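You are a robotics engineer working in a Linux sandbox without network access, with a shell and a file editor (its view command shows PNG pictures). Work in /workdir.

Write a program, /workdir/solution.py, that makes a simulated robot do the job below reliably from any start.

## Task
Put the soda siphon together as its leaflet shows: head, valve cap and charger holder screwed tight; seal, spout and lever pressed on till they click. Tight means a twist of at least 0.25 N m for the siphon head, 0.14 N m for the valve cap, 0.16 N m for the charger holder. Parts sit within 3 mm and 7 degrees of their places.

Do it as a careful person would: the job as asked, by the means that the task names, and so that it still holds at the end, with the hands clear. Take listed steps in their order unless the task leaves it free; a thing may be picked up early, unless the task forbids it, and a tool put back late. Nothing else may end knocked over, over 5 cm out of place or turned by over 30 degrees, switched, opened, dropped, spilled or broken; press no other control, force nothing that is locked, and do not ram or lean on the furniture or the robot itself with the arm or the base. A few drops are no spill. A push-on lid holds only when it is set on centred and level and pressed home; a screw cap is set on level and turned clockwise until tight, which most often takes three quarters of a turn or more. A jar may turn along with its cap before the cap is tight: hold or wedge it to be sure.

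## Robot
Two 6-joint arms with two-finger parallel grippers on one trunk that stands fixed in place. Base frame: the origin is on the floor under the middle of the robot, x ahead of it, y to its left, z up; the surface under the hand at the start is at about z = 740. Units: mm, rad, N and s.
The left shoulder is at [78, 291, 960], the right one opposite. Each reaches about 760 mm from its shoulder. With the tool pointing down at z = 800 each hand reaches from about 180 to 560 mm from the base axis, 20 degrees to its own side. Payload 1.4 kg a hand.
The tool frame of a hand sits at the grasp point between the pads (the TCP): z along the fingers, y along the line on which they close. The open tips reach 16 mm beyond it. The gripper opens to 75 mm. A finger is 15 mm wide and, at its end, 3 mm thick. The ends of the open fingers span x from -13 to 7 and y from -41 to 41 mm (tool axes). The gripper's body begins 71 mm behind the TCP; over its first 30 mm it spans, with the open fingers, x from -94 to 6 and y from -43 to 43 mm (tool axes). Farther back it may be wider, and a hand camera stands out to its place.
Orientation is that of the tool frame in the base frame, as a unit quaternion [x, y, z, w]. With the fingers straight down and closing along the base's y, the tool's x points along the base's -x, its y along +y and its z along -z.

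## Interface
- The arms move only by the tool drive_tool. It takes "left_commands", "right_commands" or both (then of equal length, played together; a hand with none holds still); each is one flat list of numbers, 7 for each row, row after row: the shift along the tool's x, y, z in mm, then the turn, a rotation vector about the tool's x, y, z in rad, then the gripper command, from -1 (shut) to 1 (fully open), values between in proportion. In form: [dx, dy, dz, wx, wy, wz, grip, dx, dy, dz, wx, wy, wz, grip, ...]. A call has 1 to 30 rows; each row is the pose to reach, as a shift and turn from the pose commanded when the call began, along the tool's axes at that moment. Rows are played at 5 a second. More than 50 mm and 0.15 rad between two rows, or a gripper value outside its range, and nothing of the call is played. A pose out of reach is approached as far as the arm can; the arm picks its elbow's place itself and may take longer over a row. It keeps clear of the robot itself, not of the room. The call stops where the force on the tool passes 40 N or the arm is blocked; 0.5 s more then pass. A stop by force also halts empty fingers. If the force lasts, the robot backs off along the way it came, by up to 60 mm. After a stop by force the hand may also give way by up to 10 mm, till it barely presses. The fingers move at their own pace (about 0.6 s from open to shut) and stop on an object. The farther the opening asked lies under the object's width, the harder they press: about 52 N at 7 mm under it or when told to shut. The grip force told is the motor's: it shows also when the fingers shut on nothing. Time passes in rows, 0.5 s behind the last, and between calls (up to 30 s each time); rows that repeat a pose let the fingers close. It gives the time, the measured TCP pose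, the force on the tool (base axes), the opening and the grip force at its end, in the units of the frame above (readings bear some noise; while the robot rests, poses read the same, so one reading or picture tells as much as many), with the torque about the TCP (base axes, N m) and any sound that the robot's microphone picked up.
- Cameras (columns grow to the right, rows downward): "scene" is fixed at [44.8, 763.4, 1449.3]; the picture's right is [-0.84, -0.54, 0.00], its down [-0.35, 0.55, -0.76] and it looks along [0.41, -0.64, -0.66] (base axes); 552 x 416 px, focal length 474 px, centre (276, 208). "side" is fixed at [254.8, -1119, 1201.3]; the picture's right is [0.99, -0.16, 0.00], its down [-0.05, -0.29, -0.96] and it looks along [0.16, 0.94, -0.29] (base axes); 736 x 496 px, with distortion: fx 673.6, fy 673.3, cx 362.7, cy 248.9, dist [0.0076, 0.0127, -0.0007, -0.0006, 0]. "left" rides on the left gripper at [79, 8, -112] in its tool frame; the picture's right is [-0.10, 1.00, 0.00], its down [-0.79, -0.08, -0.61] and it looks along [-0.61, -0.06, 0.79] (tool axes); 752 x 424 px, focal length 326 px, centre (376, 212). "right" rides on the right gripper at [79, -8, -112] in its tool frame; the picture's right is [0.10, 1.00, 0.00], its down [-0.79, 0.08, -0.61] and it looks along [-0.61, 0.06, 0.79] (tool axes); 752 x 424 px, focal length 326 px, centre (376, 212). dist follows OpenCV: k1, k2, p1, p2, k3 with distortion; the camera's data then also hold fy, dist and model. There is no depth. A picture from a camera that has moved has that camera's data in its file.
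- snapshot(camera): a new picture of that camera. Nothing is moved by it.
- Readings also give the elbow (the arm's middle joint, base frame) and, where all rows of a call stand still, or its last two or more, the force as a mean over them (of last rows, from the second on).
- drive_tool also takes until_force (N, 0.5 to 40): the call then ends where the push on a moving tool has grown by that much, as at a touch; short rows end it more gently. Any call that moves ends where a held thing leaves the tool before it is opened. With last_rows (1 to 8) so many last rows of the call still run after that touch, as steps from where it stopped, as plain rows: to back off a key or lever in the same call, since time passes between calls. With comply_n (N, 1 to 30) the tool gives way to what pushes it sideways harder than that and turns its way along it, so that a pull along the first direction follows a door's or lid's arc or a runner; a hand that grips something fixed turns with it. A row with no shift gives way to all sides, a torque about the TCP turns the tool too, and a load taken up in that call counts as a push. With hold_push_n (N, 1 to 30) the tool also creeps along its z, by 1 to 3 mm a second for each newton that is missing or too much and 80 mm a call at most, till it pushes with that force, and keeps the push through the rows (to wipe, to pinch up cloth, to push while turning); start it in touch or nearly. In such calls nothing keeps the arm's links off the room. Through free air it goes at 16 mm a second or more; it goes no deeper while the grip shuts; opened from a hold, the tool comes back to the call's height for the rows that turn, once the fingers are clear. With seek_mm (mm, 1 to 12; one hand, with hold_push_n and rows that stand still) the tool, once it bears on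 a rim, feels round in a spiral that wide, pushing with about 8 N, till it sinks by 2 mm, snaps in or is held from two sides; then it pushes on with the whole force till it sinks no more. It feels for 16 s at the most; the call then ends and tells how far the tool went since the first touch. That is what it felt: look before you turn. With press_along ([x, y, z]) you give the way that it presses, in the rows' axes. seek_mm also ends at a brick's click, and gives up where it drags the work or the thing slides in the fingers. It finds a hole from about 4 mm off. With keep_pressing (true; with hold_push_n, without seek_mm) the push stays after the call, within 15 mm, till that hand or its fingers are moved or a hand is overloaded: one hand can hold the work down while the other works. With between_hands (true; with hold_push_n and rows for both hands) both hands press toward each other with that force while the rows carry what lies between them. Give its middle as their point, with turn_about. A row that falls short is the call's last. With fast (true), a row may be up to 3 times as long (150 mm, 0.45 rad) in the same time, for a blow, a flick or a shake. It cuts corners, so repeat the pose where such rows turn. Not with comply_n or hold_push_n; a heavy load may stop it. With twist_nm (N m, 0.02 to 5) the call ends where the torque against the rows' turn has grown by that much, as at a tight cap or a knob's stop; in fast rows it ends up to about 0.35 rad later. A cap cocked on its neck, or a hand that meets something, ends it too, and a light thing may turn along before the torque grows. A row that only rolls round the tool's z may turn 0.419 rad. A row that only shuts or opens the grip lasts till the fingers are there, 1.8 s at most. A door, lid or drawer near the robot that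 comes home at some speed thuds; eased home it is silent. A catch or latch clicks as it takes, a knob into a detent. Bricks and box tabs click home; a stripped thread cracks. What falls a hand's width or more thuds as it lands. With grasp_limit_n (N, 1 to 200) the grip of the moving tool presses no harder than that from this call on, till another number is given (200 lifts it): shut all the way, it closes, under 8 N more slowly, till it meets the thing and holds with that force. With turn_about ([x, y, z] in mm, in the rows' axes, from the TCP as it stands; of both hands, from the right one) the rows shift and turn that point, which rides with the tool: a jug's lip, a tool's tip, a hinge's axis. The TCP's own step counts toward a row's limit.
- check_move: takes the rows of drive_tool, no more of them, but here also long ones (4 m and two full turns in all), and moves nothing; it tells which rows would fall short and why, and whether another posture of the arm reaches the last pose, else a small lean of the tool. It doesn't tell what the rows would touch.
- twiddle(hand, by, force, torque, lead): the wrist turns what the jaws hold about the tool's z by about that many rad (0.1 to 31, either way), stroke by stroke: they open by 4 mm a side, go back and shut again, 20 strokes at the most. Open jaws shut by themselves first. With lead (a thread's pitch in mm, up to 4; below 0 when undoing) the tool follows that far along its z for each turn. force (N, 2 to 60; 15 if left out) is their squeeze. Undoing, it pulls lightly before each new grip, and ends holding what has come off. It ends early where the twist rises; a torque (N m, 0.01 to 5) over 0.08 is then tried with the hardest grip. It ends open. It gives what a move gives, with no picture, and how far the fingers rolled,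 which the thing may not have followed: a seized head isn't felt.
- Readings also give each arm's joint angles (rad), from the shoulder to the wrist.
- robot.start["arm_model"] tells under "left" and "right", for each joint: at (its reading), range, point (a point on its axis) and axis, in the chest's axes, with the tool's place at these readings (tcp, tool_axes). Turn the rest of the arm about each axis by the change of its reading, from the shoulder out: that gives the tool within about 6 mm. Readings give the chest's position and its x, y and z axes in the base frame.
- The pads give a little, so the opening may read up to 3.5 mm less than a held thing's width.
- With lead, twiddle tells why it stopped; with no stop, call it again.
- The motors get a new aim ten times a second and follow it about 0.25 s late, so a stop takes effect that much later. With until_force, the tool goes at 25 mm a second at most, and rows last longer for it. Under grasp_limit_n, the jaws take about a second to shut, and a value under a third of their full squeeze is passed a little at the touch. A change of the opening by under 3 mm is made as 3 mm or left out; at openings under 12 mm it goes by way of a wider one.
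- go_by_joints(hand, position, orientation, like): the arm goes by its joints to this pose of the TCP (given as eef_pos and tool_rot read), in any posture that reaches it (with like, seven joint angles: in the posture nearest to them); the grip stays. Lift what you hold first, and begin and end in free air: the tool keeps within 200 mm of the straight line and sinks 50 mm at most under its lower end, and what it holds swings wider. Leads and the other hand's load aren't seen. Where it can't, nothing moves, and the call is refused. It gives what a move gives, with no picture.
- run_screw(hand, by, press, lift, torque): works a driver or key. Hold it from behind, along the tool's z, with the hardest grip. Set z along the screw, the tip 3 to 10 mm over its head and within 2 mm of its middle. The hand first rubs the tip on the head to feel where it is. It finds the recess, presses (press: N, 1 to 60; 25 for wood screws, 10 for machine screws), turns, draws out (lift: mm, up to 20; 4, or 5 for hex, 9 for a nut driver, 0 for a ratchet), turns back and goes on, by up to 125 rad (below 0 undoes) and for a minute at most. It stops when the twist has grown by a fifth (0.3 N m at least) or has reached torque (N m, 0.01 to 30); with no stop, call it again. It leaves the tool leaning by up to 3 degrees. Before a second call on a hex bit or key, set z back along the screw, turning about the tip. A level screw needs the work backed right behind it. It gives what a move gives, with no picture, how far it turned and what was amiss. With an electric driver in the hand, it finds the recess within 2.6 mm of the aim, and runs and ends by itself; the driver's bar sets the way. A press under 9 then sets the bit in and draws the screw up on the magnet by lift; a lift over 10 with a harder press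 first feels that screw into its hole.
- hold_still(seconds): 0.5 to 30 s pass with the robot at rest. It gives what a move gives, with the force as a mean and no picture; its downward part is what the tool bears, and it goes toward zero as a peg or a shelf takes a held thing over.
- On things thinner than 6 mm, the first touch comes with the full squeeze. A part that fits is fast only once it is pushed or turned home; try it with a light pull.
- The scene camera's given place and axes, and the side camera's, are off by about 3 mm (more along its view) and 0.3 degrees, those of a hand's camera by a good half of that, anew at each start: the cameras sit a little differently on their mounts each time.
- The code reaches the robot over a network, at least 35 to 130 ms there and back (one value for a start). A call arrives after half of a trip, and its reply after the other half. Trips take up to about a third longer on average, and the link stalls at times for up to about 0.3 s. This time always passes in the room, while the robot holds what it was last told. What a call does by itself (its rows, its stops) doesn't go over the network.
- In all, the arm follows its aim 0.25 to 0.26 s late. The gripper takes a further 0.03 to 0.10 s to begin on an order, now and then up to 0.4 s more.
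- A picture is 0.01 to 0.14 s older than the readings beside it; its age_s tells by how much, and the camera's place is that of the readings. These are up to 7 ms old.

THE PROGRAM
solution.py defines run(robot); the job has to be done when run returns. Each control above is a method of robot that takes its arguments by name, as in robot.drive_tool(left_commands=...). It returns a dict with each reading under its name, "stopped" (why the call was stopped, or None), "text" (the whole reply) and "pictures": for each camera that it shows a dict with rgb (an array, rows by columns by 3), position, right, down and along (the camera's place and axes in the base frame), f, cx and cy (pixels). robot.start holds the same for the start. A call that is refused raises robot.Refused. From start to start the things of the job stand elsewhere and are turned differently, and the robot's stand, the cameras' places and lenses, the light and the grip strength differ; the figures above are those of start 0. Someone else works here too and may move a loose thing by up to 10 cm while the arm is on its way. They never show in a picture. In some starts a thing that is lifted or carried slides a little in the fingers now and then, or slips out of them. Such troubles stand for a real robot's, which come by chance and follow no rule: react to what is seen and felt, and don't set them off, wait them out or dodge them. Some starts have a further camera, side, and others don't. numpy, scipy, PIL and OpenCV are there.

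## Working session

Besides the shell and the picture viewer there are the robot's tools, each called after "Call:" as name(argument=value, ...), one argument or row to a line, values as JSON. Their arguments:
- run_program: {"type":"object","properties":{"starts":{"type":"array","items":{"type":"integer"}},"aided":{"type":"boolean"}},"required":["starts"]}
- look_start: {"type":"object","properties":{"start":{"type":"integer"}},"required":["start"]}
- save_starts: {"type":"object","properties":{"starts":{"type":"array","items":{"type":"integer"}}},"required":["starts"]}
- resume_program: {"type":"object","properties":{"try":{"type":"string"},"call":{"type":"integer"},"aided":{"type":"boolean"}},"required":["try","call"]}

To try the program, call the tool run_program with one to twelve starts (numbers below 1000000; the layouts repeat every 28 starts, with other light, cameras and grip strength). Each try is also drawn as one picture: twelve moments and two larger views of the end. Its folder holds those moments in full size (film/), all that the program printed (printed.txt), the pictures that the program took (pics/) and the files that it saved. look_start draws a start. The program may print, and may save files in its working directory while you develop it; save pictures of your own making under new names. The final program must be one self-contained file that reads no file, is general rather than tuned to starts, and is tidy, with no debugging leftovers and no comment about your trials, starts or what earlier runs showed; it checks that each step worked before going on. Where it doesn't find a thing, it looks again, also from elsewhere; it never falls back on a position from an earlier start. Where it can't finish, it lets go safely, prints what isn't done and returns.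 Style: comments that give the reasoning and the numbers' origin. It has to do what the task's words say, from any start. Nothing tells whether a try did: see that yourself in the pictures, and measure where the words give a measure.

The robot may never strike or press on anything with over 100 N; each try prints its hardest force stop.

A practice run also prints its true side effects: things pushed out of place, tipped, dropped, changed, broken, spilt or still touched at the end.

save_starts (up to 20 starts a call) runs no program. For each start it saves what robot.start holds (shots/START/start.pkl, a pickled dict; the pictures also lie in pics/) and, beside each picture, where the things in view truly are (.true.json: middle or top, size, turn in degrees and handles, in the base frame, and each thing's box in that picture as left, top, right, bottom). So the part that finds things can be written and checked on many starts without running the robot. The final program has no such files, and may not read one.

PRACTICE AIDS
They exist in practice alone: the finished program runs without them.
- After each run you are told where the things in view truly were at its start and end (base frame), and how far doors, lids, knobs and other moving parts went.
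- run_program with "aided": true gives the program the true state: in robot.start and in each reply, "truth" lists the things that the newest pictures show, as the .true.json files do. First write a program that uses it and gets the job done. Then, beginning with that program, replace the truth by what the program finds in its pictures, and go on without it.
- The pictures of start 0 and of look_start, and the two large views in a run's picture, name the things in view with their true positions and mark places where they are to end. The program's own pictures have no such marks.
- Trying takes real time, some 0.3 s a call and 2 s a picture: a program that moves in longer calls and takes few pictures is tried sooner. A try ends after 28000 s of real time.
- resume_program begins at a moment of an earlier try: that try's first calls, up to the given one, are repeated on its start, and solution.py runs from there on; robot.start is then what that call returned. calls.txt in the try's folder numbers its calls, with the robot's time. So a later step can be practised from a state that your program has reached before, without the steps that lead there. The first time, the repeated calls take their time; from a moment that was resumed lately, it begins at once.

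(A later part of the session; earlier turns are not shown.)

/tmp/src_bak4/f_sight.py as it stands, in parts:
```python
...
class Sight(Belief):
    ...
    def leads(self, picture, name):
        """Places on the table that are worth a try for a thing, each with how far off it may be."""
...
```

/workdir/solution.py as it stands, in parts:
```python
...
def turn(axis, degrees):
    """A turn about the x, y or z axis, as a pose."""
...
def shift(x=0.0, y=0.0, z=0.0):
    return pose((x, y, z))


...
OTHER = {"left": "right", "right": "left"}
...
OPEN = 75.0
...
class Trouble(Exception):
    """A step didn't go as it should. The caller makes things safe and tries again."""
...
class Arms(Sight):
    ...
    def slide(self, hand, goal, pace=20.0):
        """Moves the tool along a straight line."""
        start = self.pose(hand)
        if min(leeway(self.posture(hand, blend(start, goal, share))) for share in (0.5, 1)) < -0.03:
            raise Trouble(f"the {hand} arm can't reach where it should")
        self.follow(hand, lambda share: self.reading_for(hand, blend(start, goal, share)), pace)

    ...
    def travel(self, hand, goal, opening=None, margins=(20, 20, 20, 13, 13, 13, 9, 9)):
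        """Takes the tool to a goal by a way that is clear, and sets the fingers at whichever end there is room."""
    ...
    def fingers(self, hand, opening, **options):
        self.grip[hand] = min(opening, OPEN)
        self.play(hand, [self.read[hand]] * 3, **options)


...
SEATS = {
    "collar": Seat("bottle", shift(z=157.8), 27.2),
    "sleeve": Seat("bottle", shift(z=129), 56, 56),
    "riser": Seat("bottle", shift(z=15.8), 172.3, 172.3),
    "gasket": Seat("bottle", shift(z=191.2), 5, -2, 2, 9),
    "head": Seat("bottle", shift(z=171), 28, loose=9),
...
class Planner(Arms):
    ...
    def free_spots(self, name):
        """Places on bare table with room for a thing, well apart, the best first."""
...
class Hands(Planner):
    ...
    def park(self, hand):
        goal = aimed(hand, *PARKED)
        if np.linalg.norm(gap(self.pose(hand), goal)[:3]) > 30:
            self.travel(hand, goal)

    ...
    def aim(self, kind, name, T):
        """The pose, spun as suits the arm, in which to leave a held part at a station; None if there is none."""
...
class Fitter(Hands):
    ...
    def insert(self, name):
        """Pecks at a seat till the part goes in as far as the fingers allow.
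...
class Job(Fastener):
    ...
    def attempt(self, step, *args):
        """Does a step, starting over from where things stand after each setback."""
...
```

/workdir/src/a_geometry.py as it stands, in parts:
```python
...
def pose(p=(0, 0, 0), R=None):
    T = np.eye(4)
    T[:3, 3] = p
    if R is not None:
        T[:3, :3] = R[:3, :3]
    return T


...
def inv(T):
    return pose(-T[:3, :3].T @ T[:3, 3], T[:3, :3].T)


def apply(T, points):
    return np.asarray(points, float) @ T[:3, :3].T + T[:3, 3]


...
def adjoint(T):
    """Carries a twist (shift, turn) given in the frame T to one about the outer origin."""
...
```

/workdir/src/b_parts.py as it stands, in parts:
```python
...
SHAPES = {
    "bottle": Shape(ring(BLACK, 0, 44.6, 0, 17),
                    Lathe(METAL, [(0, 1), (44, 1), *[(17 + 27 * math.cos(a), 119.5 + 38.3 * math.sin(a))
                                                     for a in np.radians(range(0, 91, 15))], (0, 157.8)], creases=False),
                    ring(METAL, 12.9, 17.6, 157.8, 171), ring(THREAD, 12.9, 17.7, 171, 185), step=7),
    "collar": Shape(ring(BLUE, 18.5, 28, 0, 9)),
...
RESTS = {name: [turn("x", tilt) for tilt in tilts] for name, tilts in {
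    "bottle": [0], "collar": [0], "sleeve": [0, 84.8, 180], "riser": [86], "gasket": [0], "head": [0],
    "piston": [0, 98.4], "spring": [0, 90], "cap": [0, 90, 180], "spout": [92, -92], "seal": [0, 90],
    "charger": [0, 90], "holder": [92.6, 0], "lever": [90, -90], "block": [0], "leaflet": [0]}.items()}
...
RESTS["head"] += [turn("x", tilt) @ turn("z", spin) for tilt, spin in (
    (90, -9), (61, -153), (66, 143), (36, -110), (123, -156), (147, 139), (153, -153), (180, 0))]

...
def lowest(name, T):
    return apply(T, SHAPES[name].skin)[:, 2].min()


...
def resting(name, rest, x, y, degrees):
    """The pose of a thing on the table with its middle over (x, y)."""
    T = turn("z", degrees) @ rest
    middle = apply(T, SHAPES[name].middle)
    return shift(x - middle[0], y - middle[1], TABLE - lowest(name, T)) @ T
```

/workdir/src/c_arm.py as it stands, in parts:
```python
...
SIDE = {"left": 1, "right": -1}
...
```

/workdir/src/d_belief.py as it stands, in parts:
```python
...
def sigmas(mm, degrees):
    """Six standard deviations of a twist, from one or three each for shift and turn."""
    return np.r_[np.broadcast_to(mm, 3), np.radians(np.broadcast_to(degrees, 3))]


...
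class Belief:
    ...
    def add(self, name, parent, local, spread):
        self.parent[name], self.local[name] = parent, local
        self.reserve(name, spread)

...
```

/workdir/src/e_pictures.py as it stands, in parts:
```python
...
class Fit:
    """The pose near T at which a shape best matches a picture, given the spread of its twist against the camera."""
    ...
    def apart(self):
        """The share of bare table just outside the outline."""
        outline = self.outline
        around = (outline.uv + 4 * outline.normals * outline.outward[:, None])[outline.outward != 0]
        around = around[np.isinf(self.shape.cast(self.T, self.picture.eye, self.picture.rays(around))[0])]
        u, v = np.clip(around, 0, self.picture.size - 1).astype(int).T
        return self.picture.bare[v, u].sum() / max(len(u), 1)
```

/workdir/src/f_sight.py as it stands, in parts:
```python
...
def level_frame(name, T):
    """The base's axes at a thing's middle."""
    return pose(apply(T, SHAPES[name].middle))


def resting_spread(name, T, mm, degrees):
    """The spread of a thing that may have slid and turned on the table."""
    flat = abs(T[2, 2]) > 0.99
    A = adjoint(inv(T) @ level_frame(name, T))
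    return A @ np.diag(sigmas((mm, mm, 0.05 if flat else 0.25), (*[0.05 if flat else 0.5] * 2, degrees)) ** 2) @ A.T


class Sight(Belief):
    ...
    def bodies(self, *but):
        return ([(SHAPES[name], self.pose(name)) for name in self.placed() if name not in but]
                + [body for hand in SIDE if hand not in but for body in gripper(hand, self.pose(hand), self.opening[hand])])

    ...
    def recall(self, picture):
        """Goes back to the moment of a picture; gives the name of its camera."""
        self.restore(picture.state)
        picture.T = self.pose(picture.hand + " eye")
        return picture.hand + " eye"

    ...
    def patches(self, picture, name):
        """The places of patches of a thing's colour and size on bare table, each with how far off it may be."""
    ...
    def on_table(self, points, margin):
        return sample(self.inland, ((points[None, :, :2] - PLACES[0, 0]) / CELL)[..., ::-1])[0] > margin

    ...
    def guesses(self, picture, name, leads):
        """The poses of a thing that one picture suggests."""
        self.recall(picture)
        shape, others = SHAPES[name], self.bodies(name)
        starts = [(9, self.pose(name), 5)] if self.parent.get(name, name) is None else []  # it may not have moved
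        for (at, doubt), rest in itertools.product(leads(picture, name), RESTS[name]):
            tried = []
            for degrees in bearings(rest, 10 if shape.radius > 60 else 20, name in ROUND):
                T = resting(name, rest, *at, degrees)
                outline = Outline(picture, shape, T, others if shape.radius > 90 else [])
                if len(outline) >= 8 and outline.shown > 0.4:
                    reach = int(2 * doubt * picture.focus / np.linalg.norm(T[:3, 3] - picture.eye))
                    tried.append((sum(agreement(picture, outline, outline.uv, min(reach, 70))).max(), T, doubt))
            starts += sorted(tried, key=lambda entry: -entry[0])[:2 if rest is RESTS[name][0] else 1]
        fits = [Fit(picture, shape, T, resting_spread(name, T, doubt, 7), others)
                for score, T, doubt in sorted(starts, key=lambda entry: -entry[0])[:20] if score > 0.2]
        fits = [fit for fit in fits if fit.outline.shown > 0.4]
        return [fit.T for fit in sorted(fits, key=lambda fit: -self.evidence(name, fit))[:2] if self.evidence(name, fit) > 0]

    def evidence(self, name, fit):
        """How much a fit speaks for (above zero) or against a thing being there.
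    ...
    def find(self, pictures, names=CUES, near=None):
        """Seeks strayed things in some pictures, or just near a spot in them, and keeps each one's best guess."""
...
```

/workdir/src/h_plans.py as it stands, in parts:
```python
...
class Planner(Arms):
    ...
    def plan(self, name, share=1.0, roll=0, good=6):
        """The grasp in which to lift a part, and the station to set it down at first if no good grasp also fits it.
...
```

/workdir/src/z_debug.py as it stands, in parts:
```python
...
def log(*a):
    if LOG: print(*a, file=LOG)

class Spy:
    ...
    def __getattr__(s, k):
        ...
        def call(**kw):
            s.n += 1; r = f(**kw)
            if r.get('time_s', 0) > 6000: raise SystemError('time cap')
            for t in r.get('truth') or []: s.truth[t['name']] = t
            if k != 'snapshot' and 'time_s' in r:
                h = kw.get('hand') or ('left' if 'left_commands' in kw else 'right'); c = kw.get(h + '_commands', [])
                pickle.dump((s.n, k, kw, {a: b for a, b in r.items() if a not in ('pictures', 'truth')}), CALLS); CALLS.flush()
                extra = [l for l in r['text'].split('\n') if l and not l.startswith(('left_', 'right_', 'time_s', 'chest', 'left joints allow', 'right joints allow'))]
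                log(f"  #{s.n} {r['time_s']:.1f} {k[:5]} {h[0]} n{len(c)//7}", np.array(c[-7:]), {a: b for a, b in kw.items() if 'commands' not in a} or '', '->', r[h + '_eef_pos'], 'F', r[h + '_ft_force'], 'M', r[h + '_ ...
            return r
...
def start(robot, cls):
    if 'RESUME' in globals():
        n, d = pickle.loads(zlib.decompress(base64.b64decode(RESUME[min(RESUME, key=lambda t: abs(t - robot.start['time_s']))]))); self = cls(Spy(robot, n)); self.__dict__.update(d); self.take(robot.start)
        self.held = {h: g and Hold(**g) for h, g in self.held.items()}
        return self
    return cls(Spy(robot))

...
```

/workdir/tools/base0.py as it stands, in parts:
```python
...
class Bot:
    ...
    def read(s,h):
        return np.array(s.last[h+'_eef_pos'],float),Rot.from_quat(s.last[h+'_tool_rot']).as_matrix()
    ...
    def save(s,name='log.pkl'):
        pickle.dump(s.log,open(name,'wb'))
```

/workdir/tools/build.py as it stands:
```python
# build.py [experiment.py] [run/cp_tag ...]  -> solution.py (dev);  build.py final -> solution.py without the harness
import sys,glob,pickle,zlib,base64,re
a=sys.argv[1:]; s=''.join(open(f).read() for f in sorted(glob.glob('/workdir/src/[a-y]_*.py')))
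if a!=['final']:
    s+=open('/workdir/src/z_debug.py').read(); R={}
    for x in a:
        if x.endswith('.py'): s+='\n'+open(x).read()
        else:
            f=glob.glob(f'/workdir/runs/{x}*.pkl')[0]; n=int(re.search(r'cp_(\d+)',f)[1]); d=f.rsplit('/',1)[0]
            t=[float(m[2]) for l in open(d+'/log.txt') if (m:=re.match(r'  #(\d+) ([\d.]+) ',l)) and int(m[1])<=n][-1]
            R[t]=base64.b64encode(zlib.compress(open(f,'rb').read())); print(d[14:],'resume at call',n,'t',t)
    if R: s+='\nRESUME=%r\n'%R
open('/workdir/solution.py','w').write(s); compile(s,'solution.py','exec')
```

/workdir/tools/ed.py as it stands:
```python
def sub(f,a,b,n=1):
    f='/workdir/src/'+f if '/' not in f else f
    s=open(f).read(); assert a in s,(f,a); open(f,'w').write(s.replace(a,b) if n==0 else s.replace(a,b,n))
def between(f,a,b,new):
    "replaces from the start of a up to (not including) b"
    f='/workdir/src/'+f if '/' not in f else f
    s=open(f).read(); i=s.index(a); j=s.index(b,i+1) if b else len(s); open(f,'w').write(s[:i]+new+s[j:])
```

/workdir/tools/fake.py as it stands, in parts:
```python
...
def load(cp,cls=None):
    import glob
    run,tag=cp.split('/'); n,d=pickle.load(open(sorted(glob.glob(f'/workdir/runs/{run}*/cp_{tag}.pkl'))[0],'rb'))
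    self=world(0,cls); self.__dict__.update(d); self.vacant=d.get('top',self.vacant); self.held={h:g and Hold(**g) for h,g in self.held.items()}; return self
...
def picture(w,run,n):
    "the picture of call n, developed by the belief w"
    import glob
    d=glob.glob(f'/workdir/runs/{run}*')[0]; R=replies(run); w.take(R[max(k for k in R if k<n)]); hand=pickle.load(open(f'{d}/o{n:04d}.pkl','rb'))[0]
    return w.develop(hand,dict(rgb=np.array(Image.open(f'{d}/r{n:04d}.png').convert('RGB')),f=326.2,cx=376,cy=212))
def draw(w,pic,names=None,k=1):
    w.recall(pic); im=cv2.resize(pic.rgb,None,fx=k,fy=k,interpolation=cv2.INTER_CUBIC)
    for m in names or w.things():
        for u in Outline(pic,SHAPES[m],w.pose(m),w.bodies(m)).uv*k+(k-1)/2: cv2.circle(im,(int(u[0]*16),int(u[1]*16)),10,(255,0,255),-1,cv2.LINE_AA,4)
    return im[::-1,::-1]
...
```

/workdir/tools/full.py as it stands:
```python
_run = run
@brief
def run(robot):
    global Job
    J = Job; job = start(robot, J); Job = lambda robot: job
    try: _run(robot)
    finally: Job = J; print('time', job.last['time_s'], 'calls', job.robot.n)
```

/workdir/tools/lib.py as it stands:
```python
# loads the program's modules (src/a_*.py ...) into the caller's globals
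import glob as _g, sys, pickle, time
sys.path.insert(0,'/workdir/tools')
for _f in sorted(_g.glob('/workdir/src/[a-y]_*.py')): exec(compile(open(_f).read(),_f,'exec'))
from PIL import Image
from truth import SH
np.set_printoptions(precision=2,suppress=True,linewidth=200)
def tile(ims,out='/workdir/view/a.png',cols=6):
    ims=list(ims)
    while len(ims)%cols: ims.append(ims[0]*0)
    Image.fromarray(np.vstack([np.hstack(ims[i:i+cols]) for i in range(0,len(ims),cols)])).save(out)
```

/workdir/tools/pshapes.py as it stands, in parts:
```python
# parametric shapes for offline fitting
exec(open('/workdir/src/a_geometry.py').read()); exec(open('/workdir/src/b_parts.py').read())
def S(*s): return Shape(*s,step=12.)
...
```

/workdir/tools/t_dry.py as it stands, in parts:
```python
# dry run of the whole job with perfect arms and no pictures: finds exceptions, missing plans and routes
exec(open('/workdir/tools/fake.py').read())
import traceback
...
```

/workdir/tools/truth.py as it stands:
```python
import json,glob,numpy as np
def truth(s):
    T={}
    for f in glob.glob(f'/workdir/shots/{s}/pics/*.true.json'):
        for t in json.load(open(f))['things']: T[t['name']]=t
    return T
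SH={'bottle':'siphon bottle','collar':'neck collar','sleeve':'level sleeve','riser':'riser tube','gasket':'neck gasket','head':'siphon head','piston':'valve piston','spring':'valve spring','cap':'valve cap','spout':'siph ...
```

View /workdir/view/a.png

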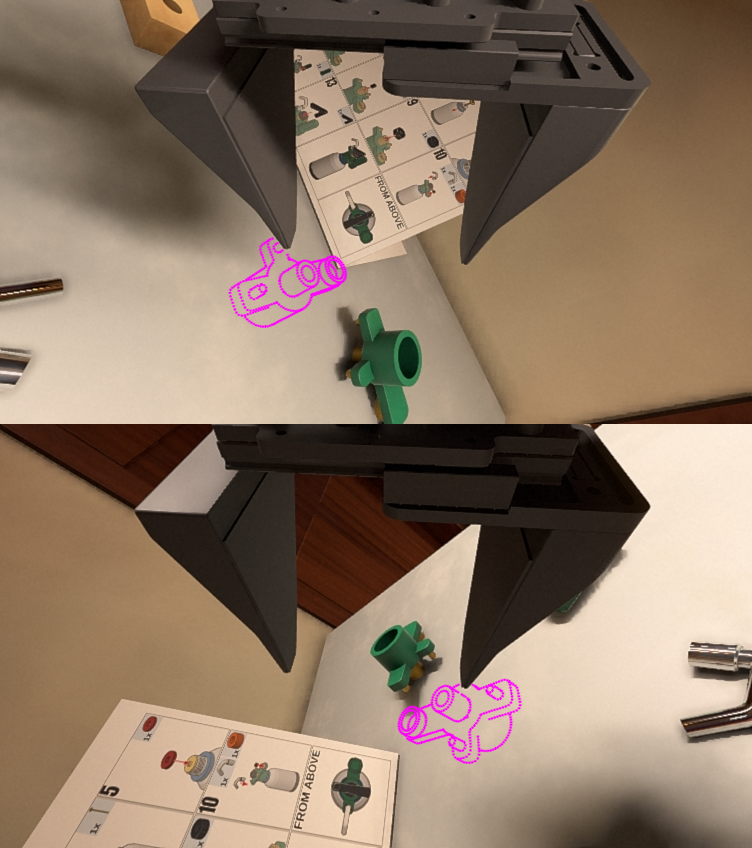

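```bash
cd /workdir && ps aux | grep t_dry | head; cat /tmp/dryA.txt | cut -c1-300
```

```text
agent     8184  0.0  0.0   3612  1996 ?        R    00:21   0:00 grep t_dry
051_start2976 bot l2.2/50 | low [24,20,20,20,21,27,42,51,38,29,29,28,25,23,25]>[ 390. -200.] | col l2.9/20 | col r2.2/0 | sle r2.5/20 | ris r3.7/60 | gas r3.0/10 | hea r2.7/20 | w1040+44 | w1084+-0 | pis r3.0/40 | spr r4.0/30 | cap r2.4/20 | w1040+44 | w1084+-0 | turn90 | spo r3.4/60 | sea r4.2/10 |
Setback: there is no way to take the collar.
   route left ['mount', 'press', 'reach', 'park'] [ 1.39  0.34  2.48 -1.2   2.56 -1.55] [-0.49 -0.    1.63  1.32  1.6   0.05] clear 9.1 50.0 out 317.0 282.0 [288.52 -35.69 987.44] [ 296.72  430.15 1024.28]
Setback: there is no clear way for the left arm.
051_start2969 bot r1.7/40 | low [24,20,29,58,79,79,65,55,50,31,20,20,20]>[330. -30.] | DRAW | col l7.1/50 | sle r2.5/20 | ris l1.5/90 | ris l2.9/60 | gas r3.1/20 | hea r2.7/20 | w1040+44 | w1084+0 | pis r2.6/20 | spr r4.0/30 | cap r2.4/20 | w1040+24 | w1064+24 | w1088+0 | turn30 | spo r2.4/80 | spo 
```

```bash
cd /workdir && export OPENBLAS_NUM_THREADS=1 && tail -1 /tmp/dryA.txt; cat > /tmp/t_head.py <<'E'
exec(open('/workdir/tools/fake.py').read())
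run='051_start2979'
w=load(run+'/334_mount_head'); w.force={h:np.zeros(3) for h in SIDE}
pics=[picture(w,run,n) for n in (354,358)]
T=resting('head',RESTS['head'][0],690,-165,0); w.add('head',None,T,resting_spread('head',T,5,5)); w.strayed.add('head')
for p in pics:
    w.recall(p); t=time.time(); L=w.patches(p,'head'); print(L,time.time()-t)
    print([w.on_table(np.array([[*a,0]]),0) for a,_ in L])
    t=time.time(); G=w.guesses(p,'head',w.patches); print(time.time()-t)
    for T in G: print(apply(T,SHAPES['head'].middle),T[2,2])
    at,doubt=min(L,key=lambda l:math.dist(l[0],(769,-280)))
    for k,rest in enumerate(RESTS['head']):
        best=[]
        for d in range(0,360,20):
            T=resting('head',rest,*at,d); f=Fit(p,SHAPES['head'],T,resting_spread('head',T,doubt,7),w.bodies('head')); best.append((round(w.evidence('head',f),2),round(f.edges,2),round(f.colour,2),d))
        print(k,max(best))
E
python /tmp/t_head.py; grep -a "head" runs/051_start2979/printed.txt | tail -3 | cut -c1-300
```

```text
051_start2969 bot r1.7/40 | low [24,20,29,58,79,79,65,55,50,31,20,20,20]>[330. -30.] | DRAW | col l7.1/50 | sle r2.5/20 | ris l1.5/90 | ris l2.9/60 | gas r3.1/20 | hea r2.7/20 | w1040+44 | w1084+0 | pis r2.6/20 | spr r4.0/30 | cap r2.4/20 | w1040+24 | w1064+24 | w1088+0 | turn30 | spo r2.4/80 | spo l3.3/60 | sea r4.7/20 | cha r1.0/30 | hol r3.7/130 | hol l1.6/90 | w1039+10 | w1049+10 | w1059+10 | w1069+10 | w1079+10 | w1089+-0 | lev r3.2/70 | lev l2.3/90 cpu 152 robot 1867 calls 1261
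[(array([ 795.19, -285.78]), np.float64(23.461250999554462))] 0.003417491912841797
[array([ True])]
5.7115864753723145
0 (np.float64(-0.21), np.float64(0.18), 0.12, 60)
1 (np.float64(-0.2), np.float64(0.18), 0.03, 220)
2 (np.float64(-0.19), np.float64(0.23), -0.02, 20)
3 (np.float64(-0.17), np.float64(0.22), -0.09, 240)
4 (np.float64(-0.19), np.float64(0.22), 0.12, 120)
5 (np.float64(-0.2), np.float64(0.3), 0.52, 60)
6 (np.float64(-0.19), np.float64(0.29), 0.39, 20)
7 (np.float64(-0.21), np.float64(0.39), 0.48, 200)
8 (np.float64(-0.22), np.float64(0.4), 0.53, 60)
[(array([ 790.07, -301.76]), np.float64(23.461250999554462))] 0.0025663375854492188
[array([ True])]
3.9024569988250732
0 (np.float64(-0.25), np.float64(0.28), 0.12, 140)
1 (np.float64(-0.24), np.float64(0.35), 0.17, 300)
2 (np.float64(-0.2), np.float64(0.23), 0.09, 120)
3 (np.float64(-0.19), np.float64(0.2), 0.24, 340)
4 (np.float64(-0.19), np.float64(0.17), 0.08, 80)
5 (np.float64(-0.22), np.float64(0.22), 0.32, 60)
6 (np.float64(-0.19), np.float64(0.39), 0.48, 60)
7 (np.float64(-0.16), np.float64(0.47), 0.37, 180)
8 (np.float64(-0.14), np.float64(0.38), 0.63, 260)
Setback: the head has yet to be found.
Setback: the head has yet to be found.
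Not done: head, piston, spring, cap, spout, seal, charger, holder, lever
```

```bash
cd /workdir && export OPENBLAS_NUM_THREADS=1 && cat tools/rests.py | head -40; cat > /tmp/t_head.py <<'E'
exec(open('/workdir/tools/fake.py').read())
run='051_start2979'
w=load(run+'/334_mount_head'); w.force={h:np.zeros(3) for h in SIDE}
pics=[picture(w,run,n) for n in (354,358)]
w.strayed.add('head')
p=pics[1]; w.recall(p); out=[]
for k in (5,6,7,8):
  for d in range(0,360,15):
    T=resting('head',RESTS['head'][k],769,-280,d)
    f=Fit(p,SHAPES['head'],T,resting_spread('head',T,10,7),w.bodies('head'))
    A=adjoint(pose(SHAPES['head'].middle))
    g=Fit(p,SHAPES['head'],f.T,A@np.diag(sigmas(4,8)**2)@A.T,w.bodies('head'))
    out.append((g.edges,f.edges,k,d,g.T,f.T,g.colour,w.evidence('head',f),f.colour,f.apart()))
out.sort(key=lambda o:-o[0])
for o in out[:6]: print(round(o[0],2),round(o[1],2),o[2:4],o[4][2,:3],apply(o[4],SHAPES['head'].middle),lowest('head',o[4]),o[6:])
for r in RESTS['head']: print(r[2,:3])
w.add('head',None,out[0][4],np.zeros((6,6)))
Image.fromarray(np.vstack([draw(w,p,['head'],2)[200:848,500:1100] for p in pics])).save('/workdir/view/a.png')
E
python /tmp/t_head.py
```

```text
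exec(open('/workdir/tools/fake.py').read())
import glob
for run in sorted(sum([glob.glob(f'/workdir/runs/{r}*') for r in sys.argv[1:]],[])):
    cps=glob.glob(run+'/cp_*move_bottle*')
    if not cps: continue
    n,d=pickle.load(open(sorted(cps,key=lambda f:int(f.split('cp_')[1].split('_')[0]))[0],'rb')); t=truth(int(run.split('start')[1])%28); out=[]
    E=np.array([apply(d['local'][m],SHAPES[m].middle)[:2]-t[SH[m]]['centre'][:2] for m in SH if SH[m] in t and m in ROUND]); mid=np.median(E,axis=0)
    for m in SH:
        T=d['local'][m]; tilt=angle(T[:3,2],UP)
        if abs(tilt-abs(RESTS[m][0]))>20: out.append(f'{m} tilt {tilt:.0f} sup {d["support"][m]:.2f}')
    print(run[-13:],n,'offset',mid.round(),'scatter',np.linalg.norm(E-mid,axis=1).max().round(),out)
0.85 0.37 (8, 270) [-0.21 -0.09 -0.97] [ 759.89 -283.75  769.01] 738.8495791212863 (0.9078710675239563, np.float64(-0.16798032470269358), 0.5895322561264038, np.float64(0.4728682170542636))
0.85 0.42 (8, 255) [-0.21 -0.07 -0.98] [ 759.64 -283.15  769.37] 739.0795784999991 (0.8887762427330017, np.float64(-0.0862036357449372), 0.6140537261962891, np.float64(0.5259259259259259))
0.84 0.33 (8, 285) [-0.21 -0.09 -0.97] [ 759.51 -283.44  769.33] 739.1584302344497 (0.9025838375091553, np.float64(-0.2139651248565146), 0.5525496006011963, np.float64(0.4878048780487805))
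0.81 0.31 (8, 240) [-0.21 -0.09 -0.97] [ 758.03 -282.31  770.52] 740.3683956774943 (0.8878127932548523, np.float64(-0.25), 0.519806981086731, np.float64(0.4492753623188406))
0.63 0.42 (8, 300) [-0.19 -0.15 -0.97] [ 762.3  -283.79  769.02] 739.2144131868688 (0.7676887512207031, np.float64(-0.23405778946648834), 0.35305994749069214, np.float64(0.44545454545454544))
0.6 0.41 (7, 165) [-0.18 -0.25 -0.95] [ 765.52 -282.97  769.92] 740.8637518250124 (0.4666440188884735, np.float64(-0.25), 0.5025527477264404, np.float64(0.1875))
[0. 0. 1.]
[-0.16  0.99  0.  ]
[-0.4  -0.78  0.48]
[ 0.55 -0.73  0.41]
[-0.55 -0.2   0.81]
[-0.34 -0.77 -0.54]
[ 0.36 -0.41 -0.84]
[-0.21 -0.4  -0.89]
[ 0.  0. -1.]
```

```bash
cd /workdir && export OPENBLAS_NUM_THREADS=1 && cat > /tmp/ed1.py <<'E'
exec(open('/workdir/tools/ed.py').read())
sub('b_parts.py','''(147, 139), (153, -153), (180, 0))]''','''(147, 139), (153, -153), (167, -113), (180, 0))]''')
sub('f_sight.py','''    """The spread of a thing that may have slid and turned on the table."""
    flat = abs(T[2, 2]) > 0.99
    A = adjoint(inv(T) @ level_frame(name, T))
    return A @ np.diag(sigmas((mm, mm, 0.05 if flat else 0.25), (*[0.05 if flat else 0.5] * 2, degrees)) ** 2) @ A.T
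''','''    """The spread of a thing that may have slid and turned on the table. A fallen head may rock as well."""
    rise, tilt = (0.05, 0.05) if abs(T[2, 2]) > 0.99 else (1.5, 4) if name == "head" else (0.25, 0.5)
    A = adjoint(inv(T) @ level_frame(name, T))
    return A @ np.diag(sigmas((mm, mm, rise), (tilt, tilt, degrees)) ** 2) @ A.T
''')
sub('f_sight.py','''        for (at, doubt), rest in itertools.product(leads(picture, name), RESTS[name]):
''','''        rests = RESTS[name] if leads == self.patches else RESTS[name][:3]  # there is too much clutter to try more
        for (at, doubt), rest in itertools.product(leads(picture, name), rests):
''')
E
python /tmp/ed1.py; cat > /tmp/t_head.py <<'E'
exec(open('/workdir/tools/fake.py').read())
run='051_start2979'
w=load(run+'/334_mount_head'); w.force={h:np.zeros(3) for h in SIDE}
pics=[picture(w,run,n) for n in (354,358)]
T=resting('head',RESTS['head'][0],690,-165,0); w.add('head',None,T,resting_spread('head',T,5,5)); w.strayed.add('head')
t=time.time(); w.find(pics,['head'],np.array([720,-205,770.])); print(time.time()-t,w.strayed,w.support['head'],w.pose('head'))
w.add('head',None,T,resting_spread('head',T,5,5)); w.strayed.add('head')
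more=[picture(w,run,n) for n in [363, 365, 367, 369, 372, 375, 378, 380, 382, 384, 387]]
t=time.time(); w.find(more,['head']); print(time.time()-t,w.strayed,w.support['head'],w.pose('head'))
for xy in (None,(560,-200)):
  if xy: w.local['head']=resting('head',RESTS['head'][-2],*xy,30)
  for way in [(1,0),(.45,0),(.45,25),(.45,-25)]:
    t=time.time(); g,stop=w.plan('head',*way,6); print(way,g and (g.hand,g.cost,g.hold.width),stop and stop.T[2],time.time()-t)
E
python /tmp/t_head.py
```

```text
16.825417041778564 set() 0.6143965175833941 [[   0.07   -0.99    0.08  765.49]
 [  -0.97   -0.05    0.22 -279.31]
 [  -0.22   -0.09   -0.97  803.11]
 [   0.      0.      0.      1.  ]]
2.9209413528442383 set() 1.7776294780810753 [[   0.09   -0.99    0.06  765.43]
 [  -0.97   -0.07    0.24 -279.48]
 [  -0.24   -0.08   -0.97  804.03]
 [   0.      0.      0.      1.  ]]
(1, 0) ('right', np.float64(11.170508632347929), 46.4) [ -0.16   0.99   0.   763.18] 1.87872314453125
(0.45, 0) ('right', np.float64(11.170508632347929), 46.4) [ -0.16   0.99   0.   763.18] 1.5364019870758057
(0.45, 25) None None 2.3621885776519775
(0.45, -25) ('right', np.float64(12.221922326010866), 46.4) [ -0.16   0.99   0.   763.18] 1.4729235172271729
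(1, 0) ('right', np.float64(9.510736260692049), 46.4) [ -0.16   0.99   0.   763.18] 2.4857797622680664
(0.45, 0) ('right', np.float64(9.510736260692049), 46.4) [ -0.16   0.99   0.   763.18] 2.5663392543792725
(0.45, 25) ('right', np.float64(11.36680663778767), 46.4) [ -0.16   0.99   0.   763.18] 2.2145535945892334
(0.45, -25) ('right', np.float64(11.122727472116196), 46.4) [ -0.16   0.99   0.   763.18] 2.346487522125244
```

```bash
cd /workdir && for r in runs/051_*; do echo "$r: $(grep -a -h 'Setback\|put together\|Not done\|time ' $r/printed.txt | sed 's/Setback: //' | uniq -c | sed 's/^ *//' | tr '\n' ';' | cut -c1-600)"; done; cat tools/truth.py
```

```text
runs/051_start2968: 1 the bottle isn't where it was.;1 The siphon is put together.;1 time 2607.9 calls 1519;
runs/051_start2969: 1 there is no way to take the collar.;1 the gasket isn't where it was.;1 the left arm can't reach where it should.;2 the spout can't be fitted as it was held.;1 the left arm can't reach where it should.;1 the spout can't be fitted as it was held.;10 the right arm can't reach where it should.;1 Not done: lever;10 the right arm can't reach where it should.;1 Not done: taking the hands clear.;1 time 3013.7 calls 1718;
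runs/051_start2973: 1 The siphon is put together.;1 time 2674.8 calls 1550;
runs/051_start2974: 5 the bottle isn't where it was.;1 the seal can't be fitted as it was held.;1 the right arm was stopped.;8 the seal has yet to be found.;1 Not done: seal, charger, holder, lever;1 time 2872.8 calls 1478;
runs/051_start2976: 1 the bottle isn't where it was.;1 there is no way to take the lever.;9 the lever is out of reach.;1 Not done: lever;1 time 2917.3 calls 1568;
runs/051_start2979: 1 the sleeve isn't where it was.;1 the left arm was stopped.;1 the right arm was stopped.;9 the head has yet to be found.;1 Not done: head, piston, spring, cap, spout, seal, charger, holder, lever;1 time 1795.4 calls 631;
runs/051_start2982: 1 the charger isn't where it was.;1 the left arm was stopped.;1 the charger isn't on its seat.;1 The siphon is put together.;1 time 2674.3 calls 1473;
runs/051_start2983: 1 the left arm was stopped.;1 The siphon is put together.;1 time 2643.4 calls 1582;
runs/051_start2985: 1 The siphon is put together.;1 time 2322.9 calls 1336;
runs/051_start2999: 1 something is in the way at the bottle.;1 the spring isn't where it was.;1 the seal has turned in the fingers.;1 The siphon is put together.;1 time 2783.3 calls 1591;
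import json,glob,numpy as np
def truth(s):
    T={}
    for f in glob.glob(f'/workdir/shots/{s}/pics/*.true.json'):
        for t in json.load(open(f))['things']: T[t['name']]=t
    return T
SH={'bottle':'siphon bottle','collar':'neck collar','sleeve':'level sleeve','riser':'riser tube','gasket':'neck gasket','head':'siphon head','piston':'valve piston','spring':'valve spring','cap':'valve cap','spout':'siphon spout','seal':'inlet seal','charger':'gas charger','holder':'charger holder','lever':'siphon lever'}
```

```bash
cd /workdir && export OPENBLAS_NUM_THREADS=1 && python - <<'E'
import sys; sys.path.insert(0,'tools')
from truth import truth
plan={0:['spring','lever'],1:['seal'],4:['cap','charger'],8:['piston'],9:['head'],12:['sleeve','seal'],13:['cap','spout'],16:['spring','holder'],20:['gasket','piston'],22:['collar','head']}
D={tuple(round(v) for v in truth(k)['siphon bottle']['centre'][:2]):v for k,v in plan.items()}
open('tools/inject.py','w').write(f'''
# practice only: the harness lets chosen parts fall, to exercise the recovery; a lost part is skipped
DROPS = {D!r}
TRIES = 7
_carry = Job.carry
def carry(self, name):
    if name in self.robot.drops:
        self.robot.drops.remove(name); hand = self.parent[name]; spots = list(itertools.islice(self.free_spots(name), 2))
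        aims = (self.aim(OnTable, name, shift(z=35) @ resting(name, turn('x', tilt) @ turn('z', s) @ RESTS[name][0], *spot, deg))
                for tilt in (110, 90, 70, 40, 0) for spot in spots for s in ((0,) if name in ROUND else range(0, 360, 30)) for deg in range(0, 360, 30))
        T = next((T for T in aims if T is not None), None)
        if T is not None: self.park(OTHER[hand]); self.travel(hand, T @ inv(self.local[name]))
        self.fingers(hand, OPEN); log('INJECTED', name, self.pose(name)[2]); self.slide(hand, shift(z=40) @ self.pose(hand))
        raise Trouble(f'INJECTED {{name}}')
    _carry(self, name)
Job.carry = carry
def work(self):
    at = next((t['centre'][:2] for t in self.robot.start.get('truth', []) if t['name'] == 'siphon bottle'), None)
    self.attempt(self.begin)
    at = self.pose('bottle')[:2, 3] if at is None else at
    self.robot.drops = list(DROPS[min(DROPS, key=lambda k: math.dist(k, at))]); log('DROPS', self.robot.drops)
    self.attempt(self.move_bottle)
    for name in SEATS:
        self.clicked = False
        try: self.attempt(self.mount, name)
        except Trouble:
            if name in ('head', 'sleeve', 'riser'): raise
            print('SKIP', name); self.attempt(self.finish); self.strayed.discard(name)
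Job.work = work
'''+open('tools/full.py').read())
print(D)
E
sed -i 's/> 6000: raise/> 4600: raise/' src/z_debug.py && python tools/build.py tools/inject.py && python - <<'E'
OFFLINE=1
exec(open('/workdir/solution.py').read()); print('ok')
E
cp -r src /tmp/src_bak13
```

```text
{(414, 175): ['spring', 'lever'], (635, -179): ['seal'], (531, 369): ['cap', 'charger'], (659, 134): ['piston'], (574, 187): ['head'], (609, 30): ['sleeve', 'seal'], (512, -115): ['cap', 'spout'], (601, 138): ['spring', 'holder'], (515, -28): ['gasket', 'piston'], (375, 145): ['collar', 'head']}
ok
```

```bash
cd /workdir && ls runs | tail -3 && tail -42 solution.py | cut -c1-160 && ps aux | grep -c "python"
```

```text
051_start2983
051_start2985
051_start2999
        if name in ('release', 'screw', 'press'): log('<<', name, a[0], offs(self, a[0]).round(1), 'yaw', round(heading((inv(self.seat(a[0])) @ self.pose(a[0]))
        return r
    setattr(cls, name, g)
for _n in 'draw_in watch survey inspect seek pick set_down carry sits turn_siphon tighten straighten push orient back_off recover release'.split(): traced(Job, 
for _n in 'mount insert screw press move_bottle'.split(): traced(Job, _n, True)


# practice only: the harness lets chosen parts fall, to exercise the recovery; a lost part is skipped
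DROPS = {(414, 175): ['spring', 'lever'], (635, -179): ['seal'], (531, 369): ['cap', 'charger'], (659, 134): ['piston'], (574, 187): ['head'], (609, 30): ['slee
TRIES = 7
_carry = Job.carry
def carry(self, name):
    if name in self.robot.drops:
        self.robot.drops.remove(name); hand = self.parent[name]; spots = list(itertools.islice(self.free_spots(name), 2))
        aims = (self.aim(OnTable, name, shift(z=35) @ resting(name, turn('x', tilt) @ turn('z', s) @ RESTS[name][0], *spot, deg))
                for tilt in (110, 90, 70, 40, 0) for spot in spots for s in ((0,) if name in ROUND else range(0, 360, 30)) for deg in range(0, 360, 30))
        T = next((T for T in aims if T is not None), None)
        if T is not None: self.park(OTHER[hand]); self.travel(hand, T @ inv(self.local[name]))
        self.fingers(hand, OPEN); log('INJECTED', name, self.pose(name)[2]); self.slide(hand, shift(z=40) @ self.pose(hand))
        raise Trouble(f'INJECTED {name}')
    _carry(self, name)
Job.carry = carry
def work(self):
    at = next((t['centre'][:2] for t in self.robot.start.get('truth', []) if t['name'] == 'siphon bottle'), None)
    self.attempt(self.begin)
    at = self.pose('bottle')[:2, 3] if at is None else at
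    self.robot.drops = list(DROPS[min(DROPS, key=lambda k: math.dist(k, at))]); log('DROPS', self.robot.drops)
    self.attempt(self.move_bottle)
    for name in SEATS:
        self.clicked = False
        try: self.attempt(self.mount, name)
        except Trouble:
            if name in ('head', 'sleeve', 'riser'): raise
            print('SKIP', name); self.attempt(self.finish); self.strayed.discard(name)
Job.work = work
_run = run
@brief
def run(robot):
    global Job
    J = Job; job = start(robot, J); Job = lambda robot: job
    try: _run(robot)
    finally: Job = J; print('time', job.last['time_s'], 'calls', job.robot.n)
2
```

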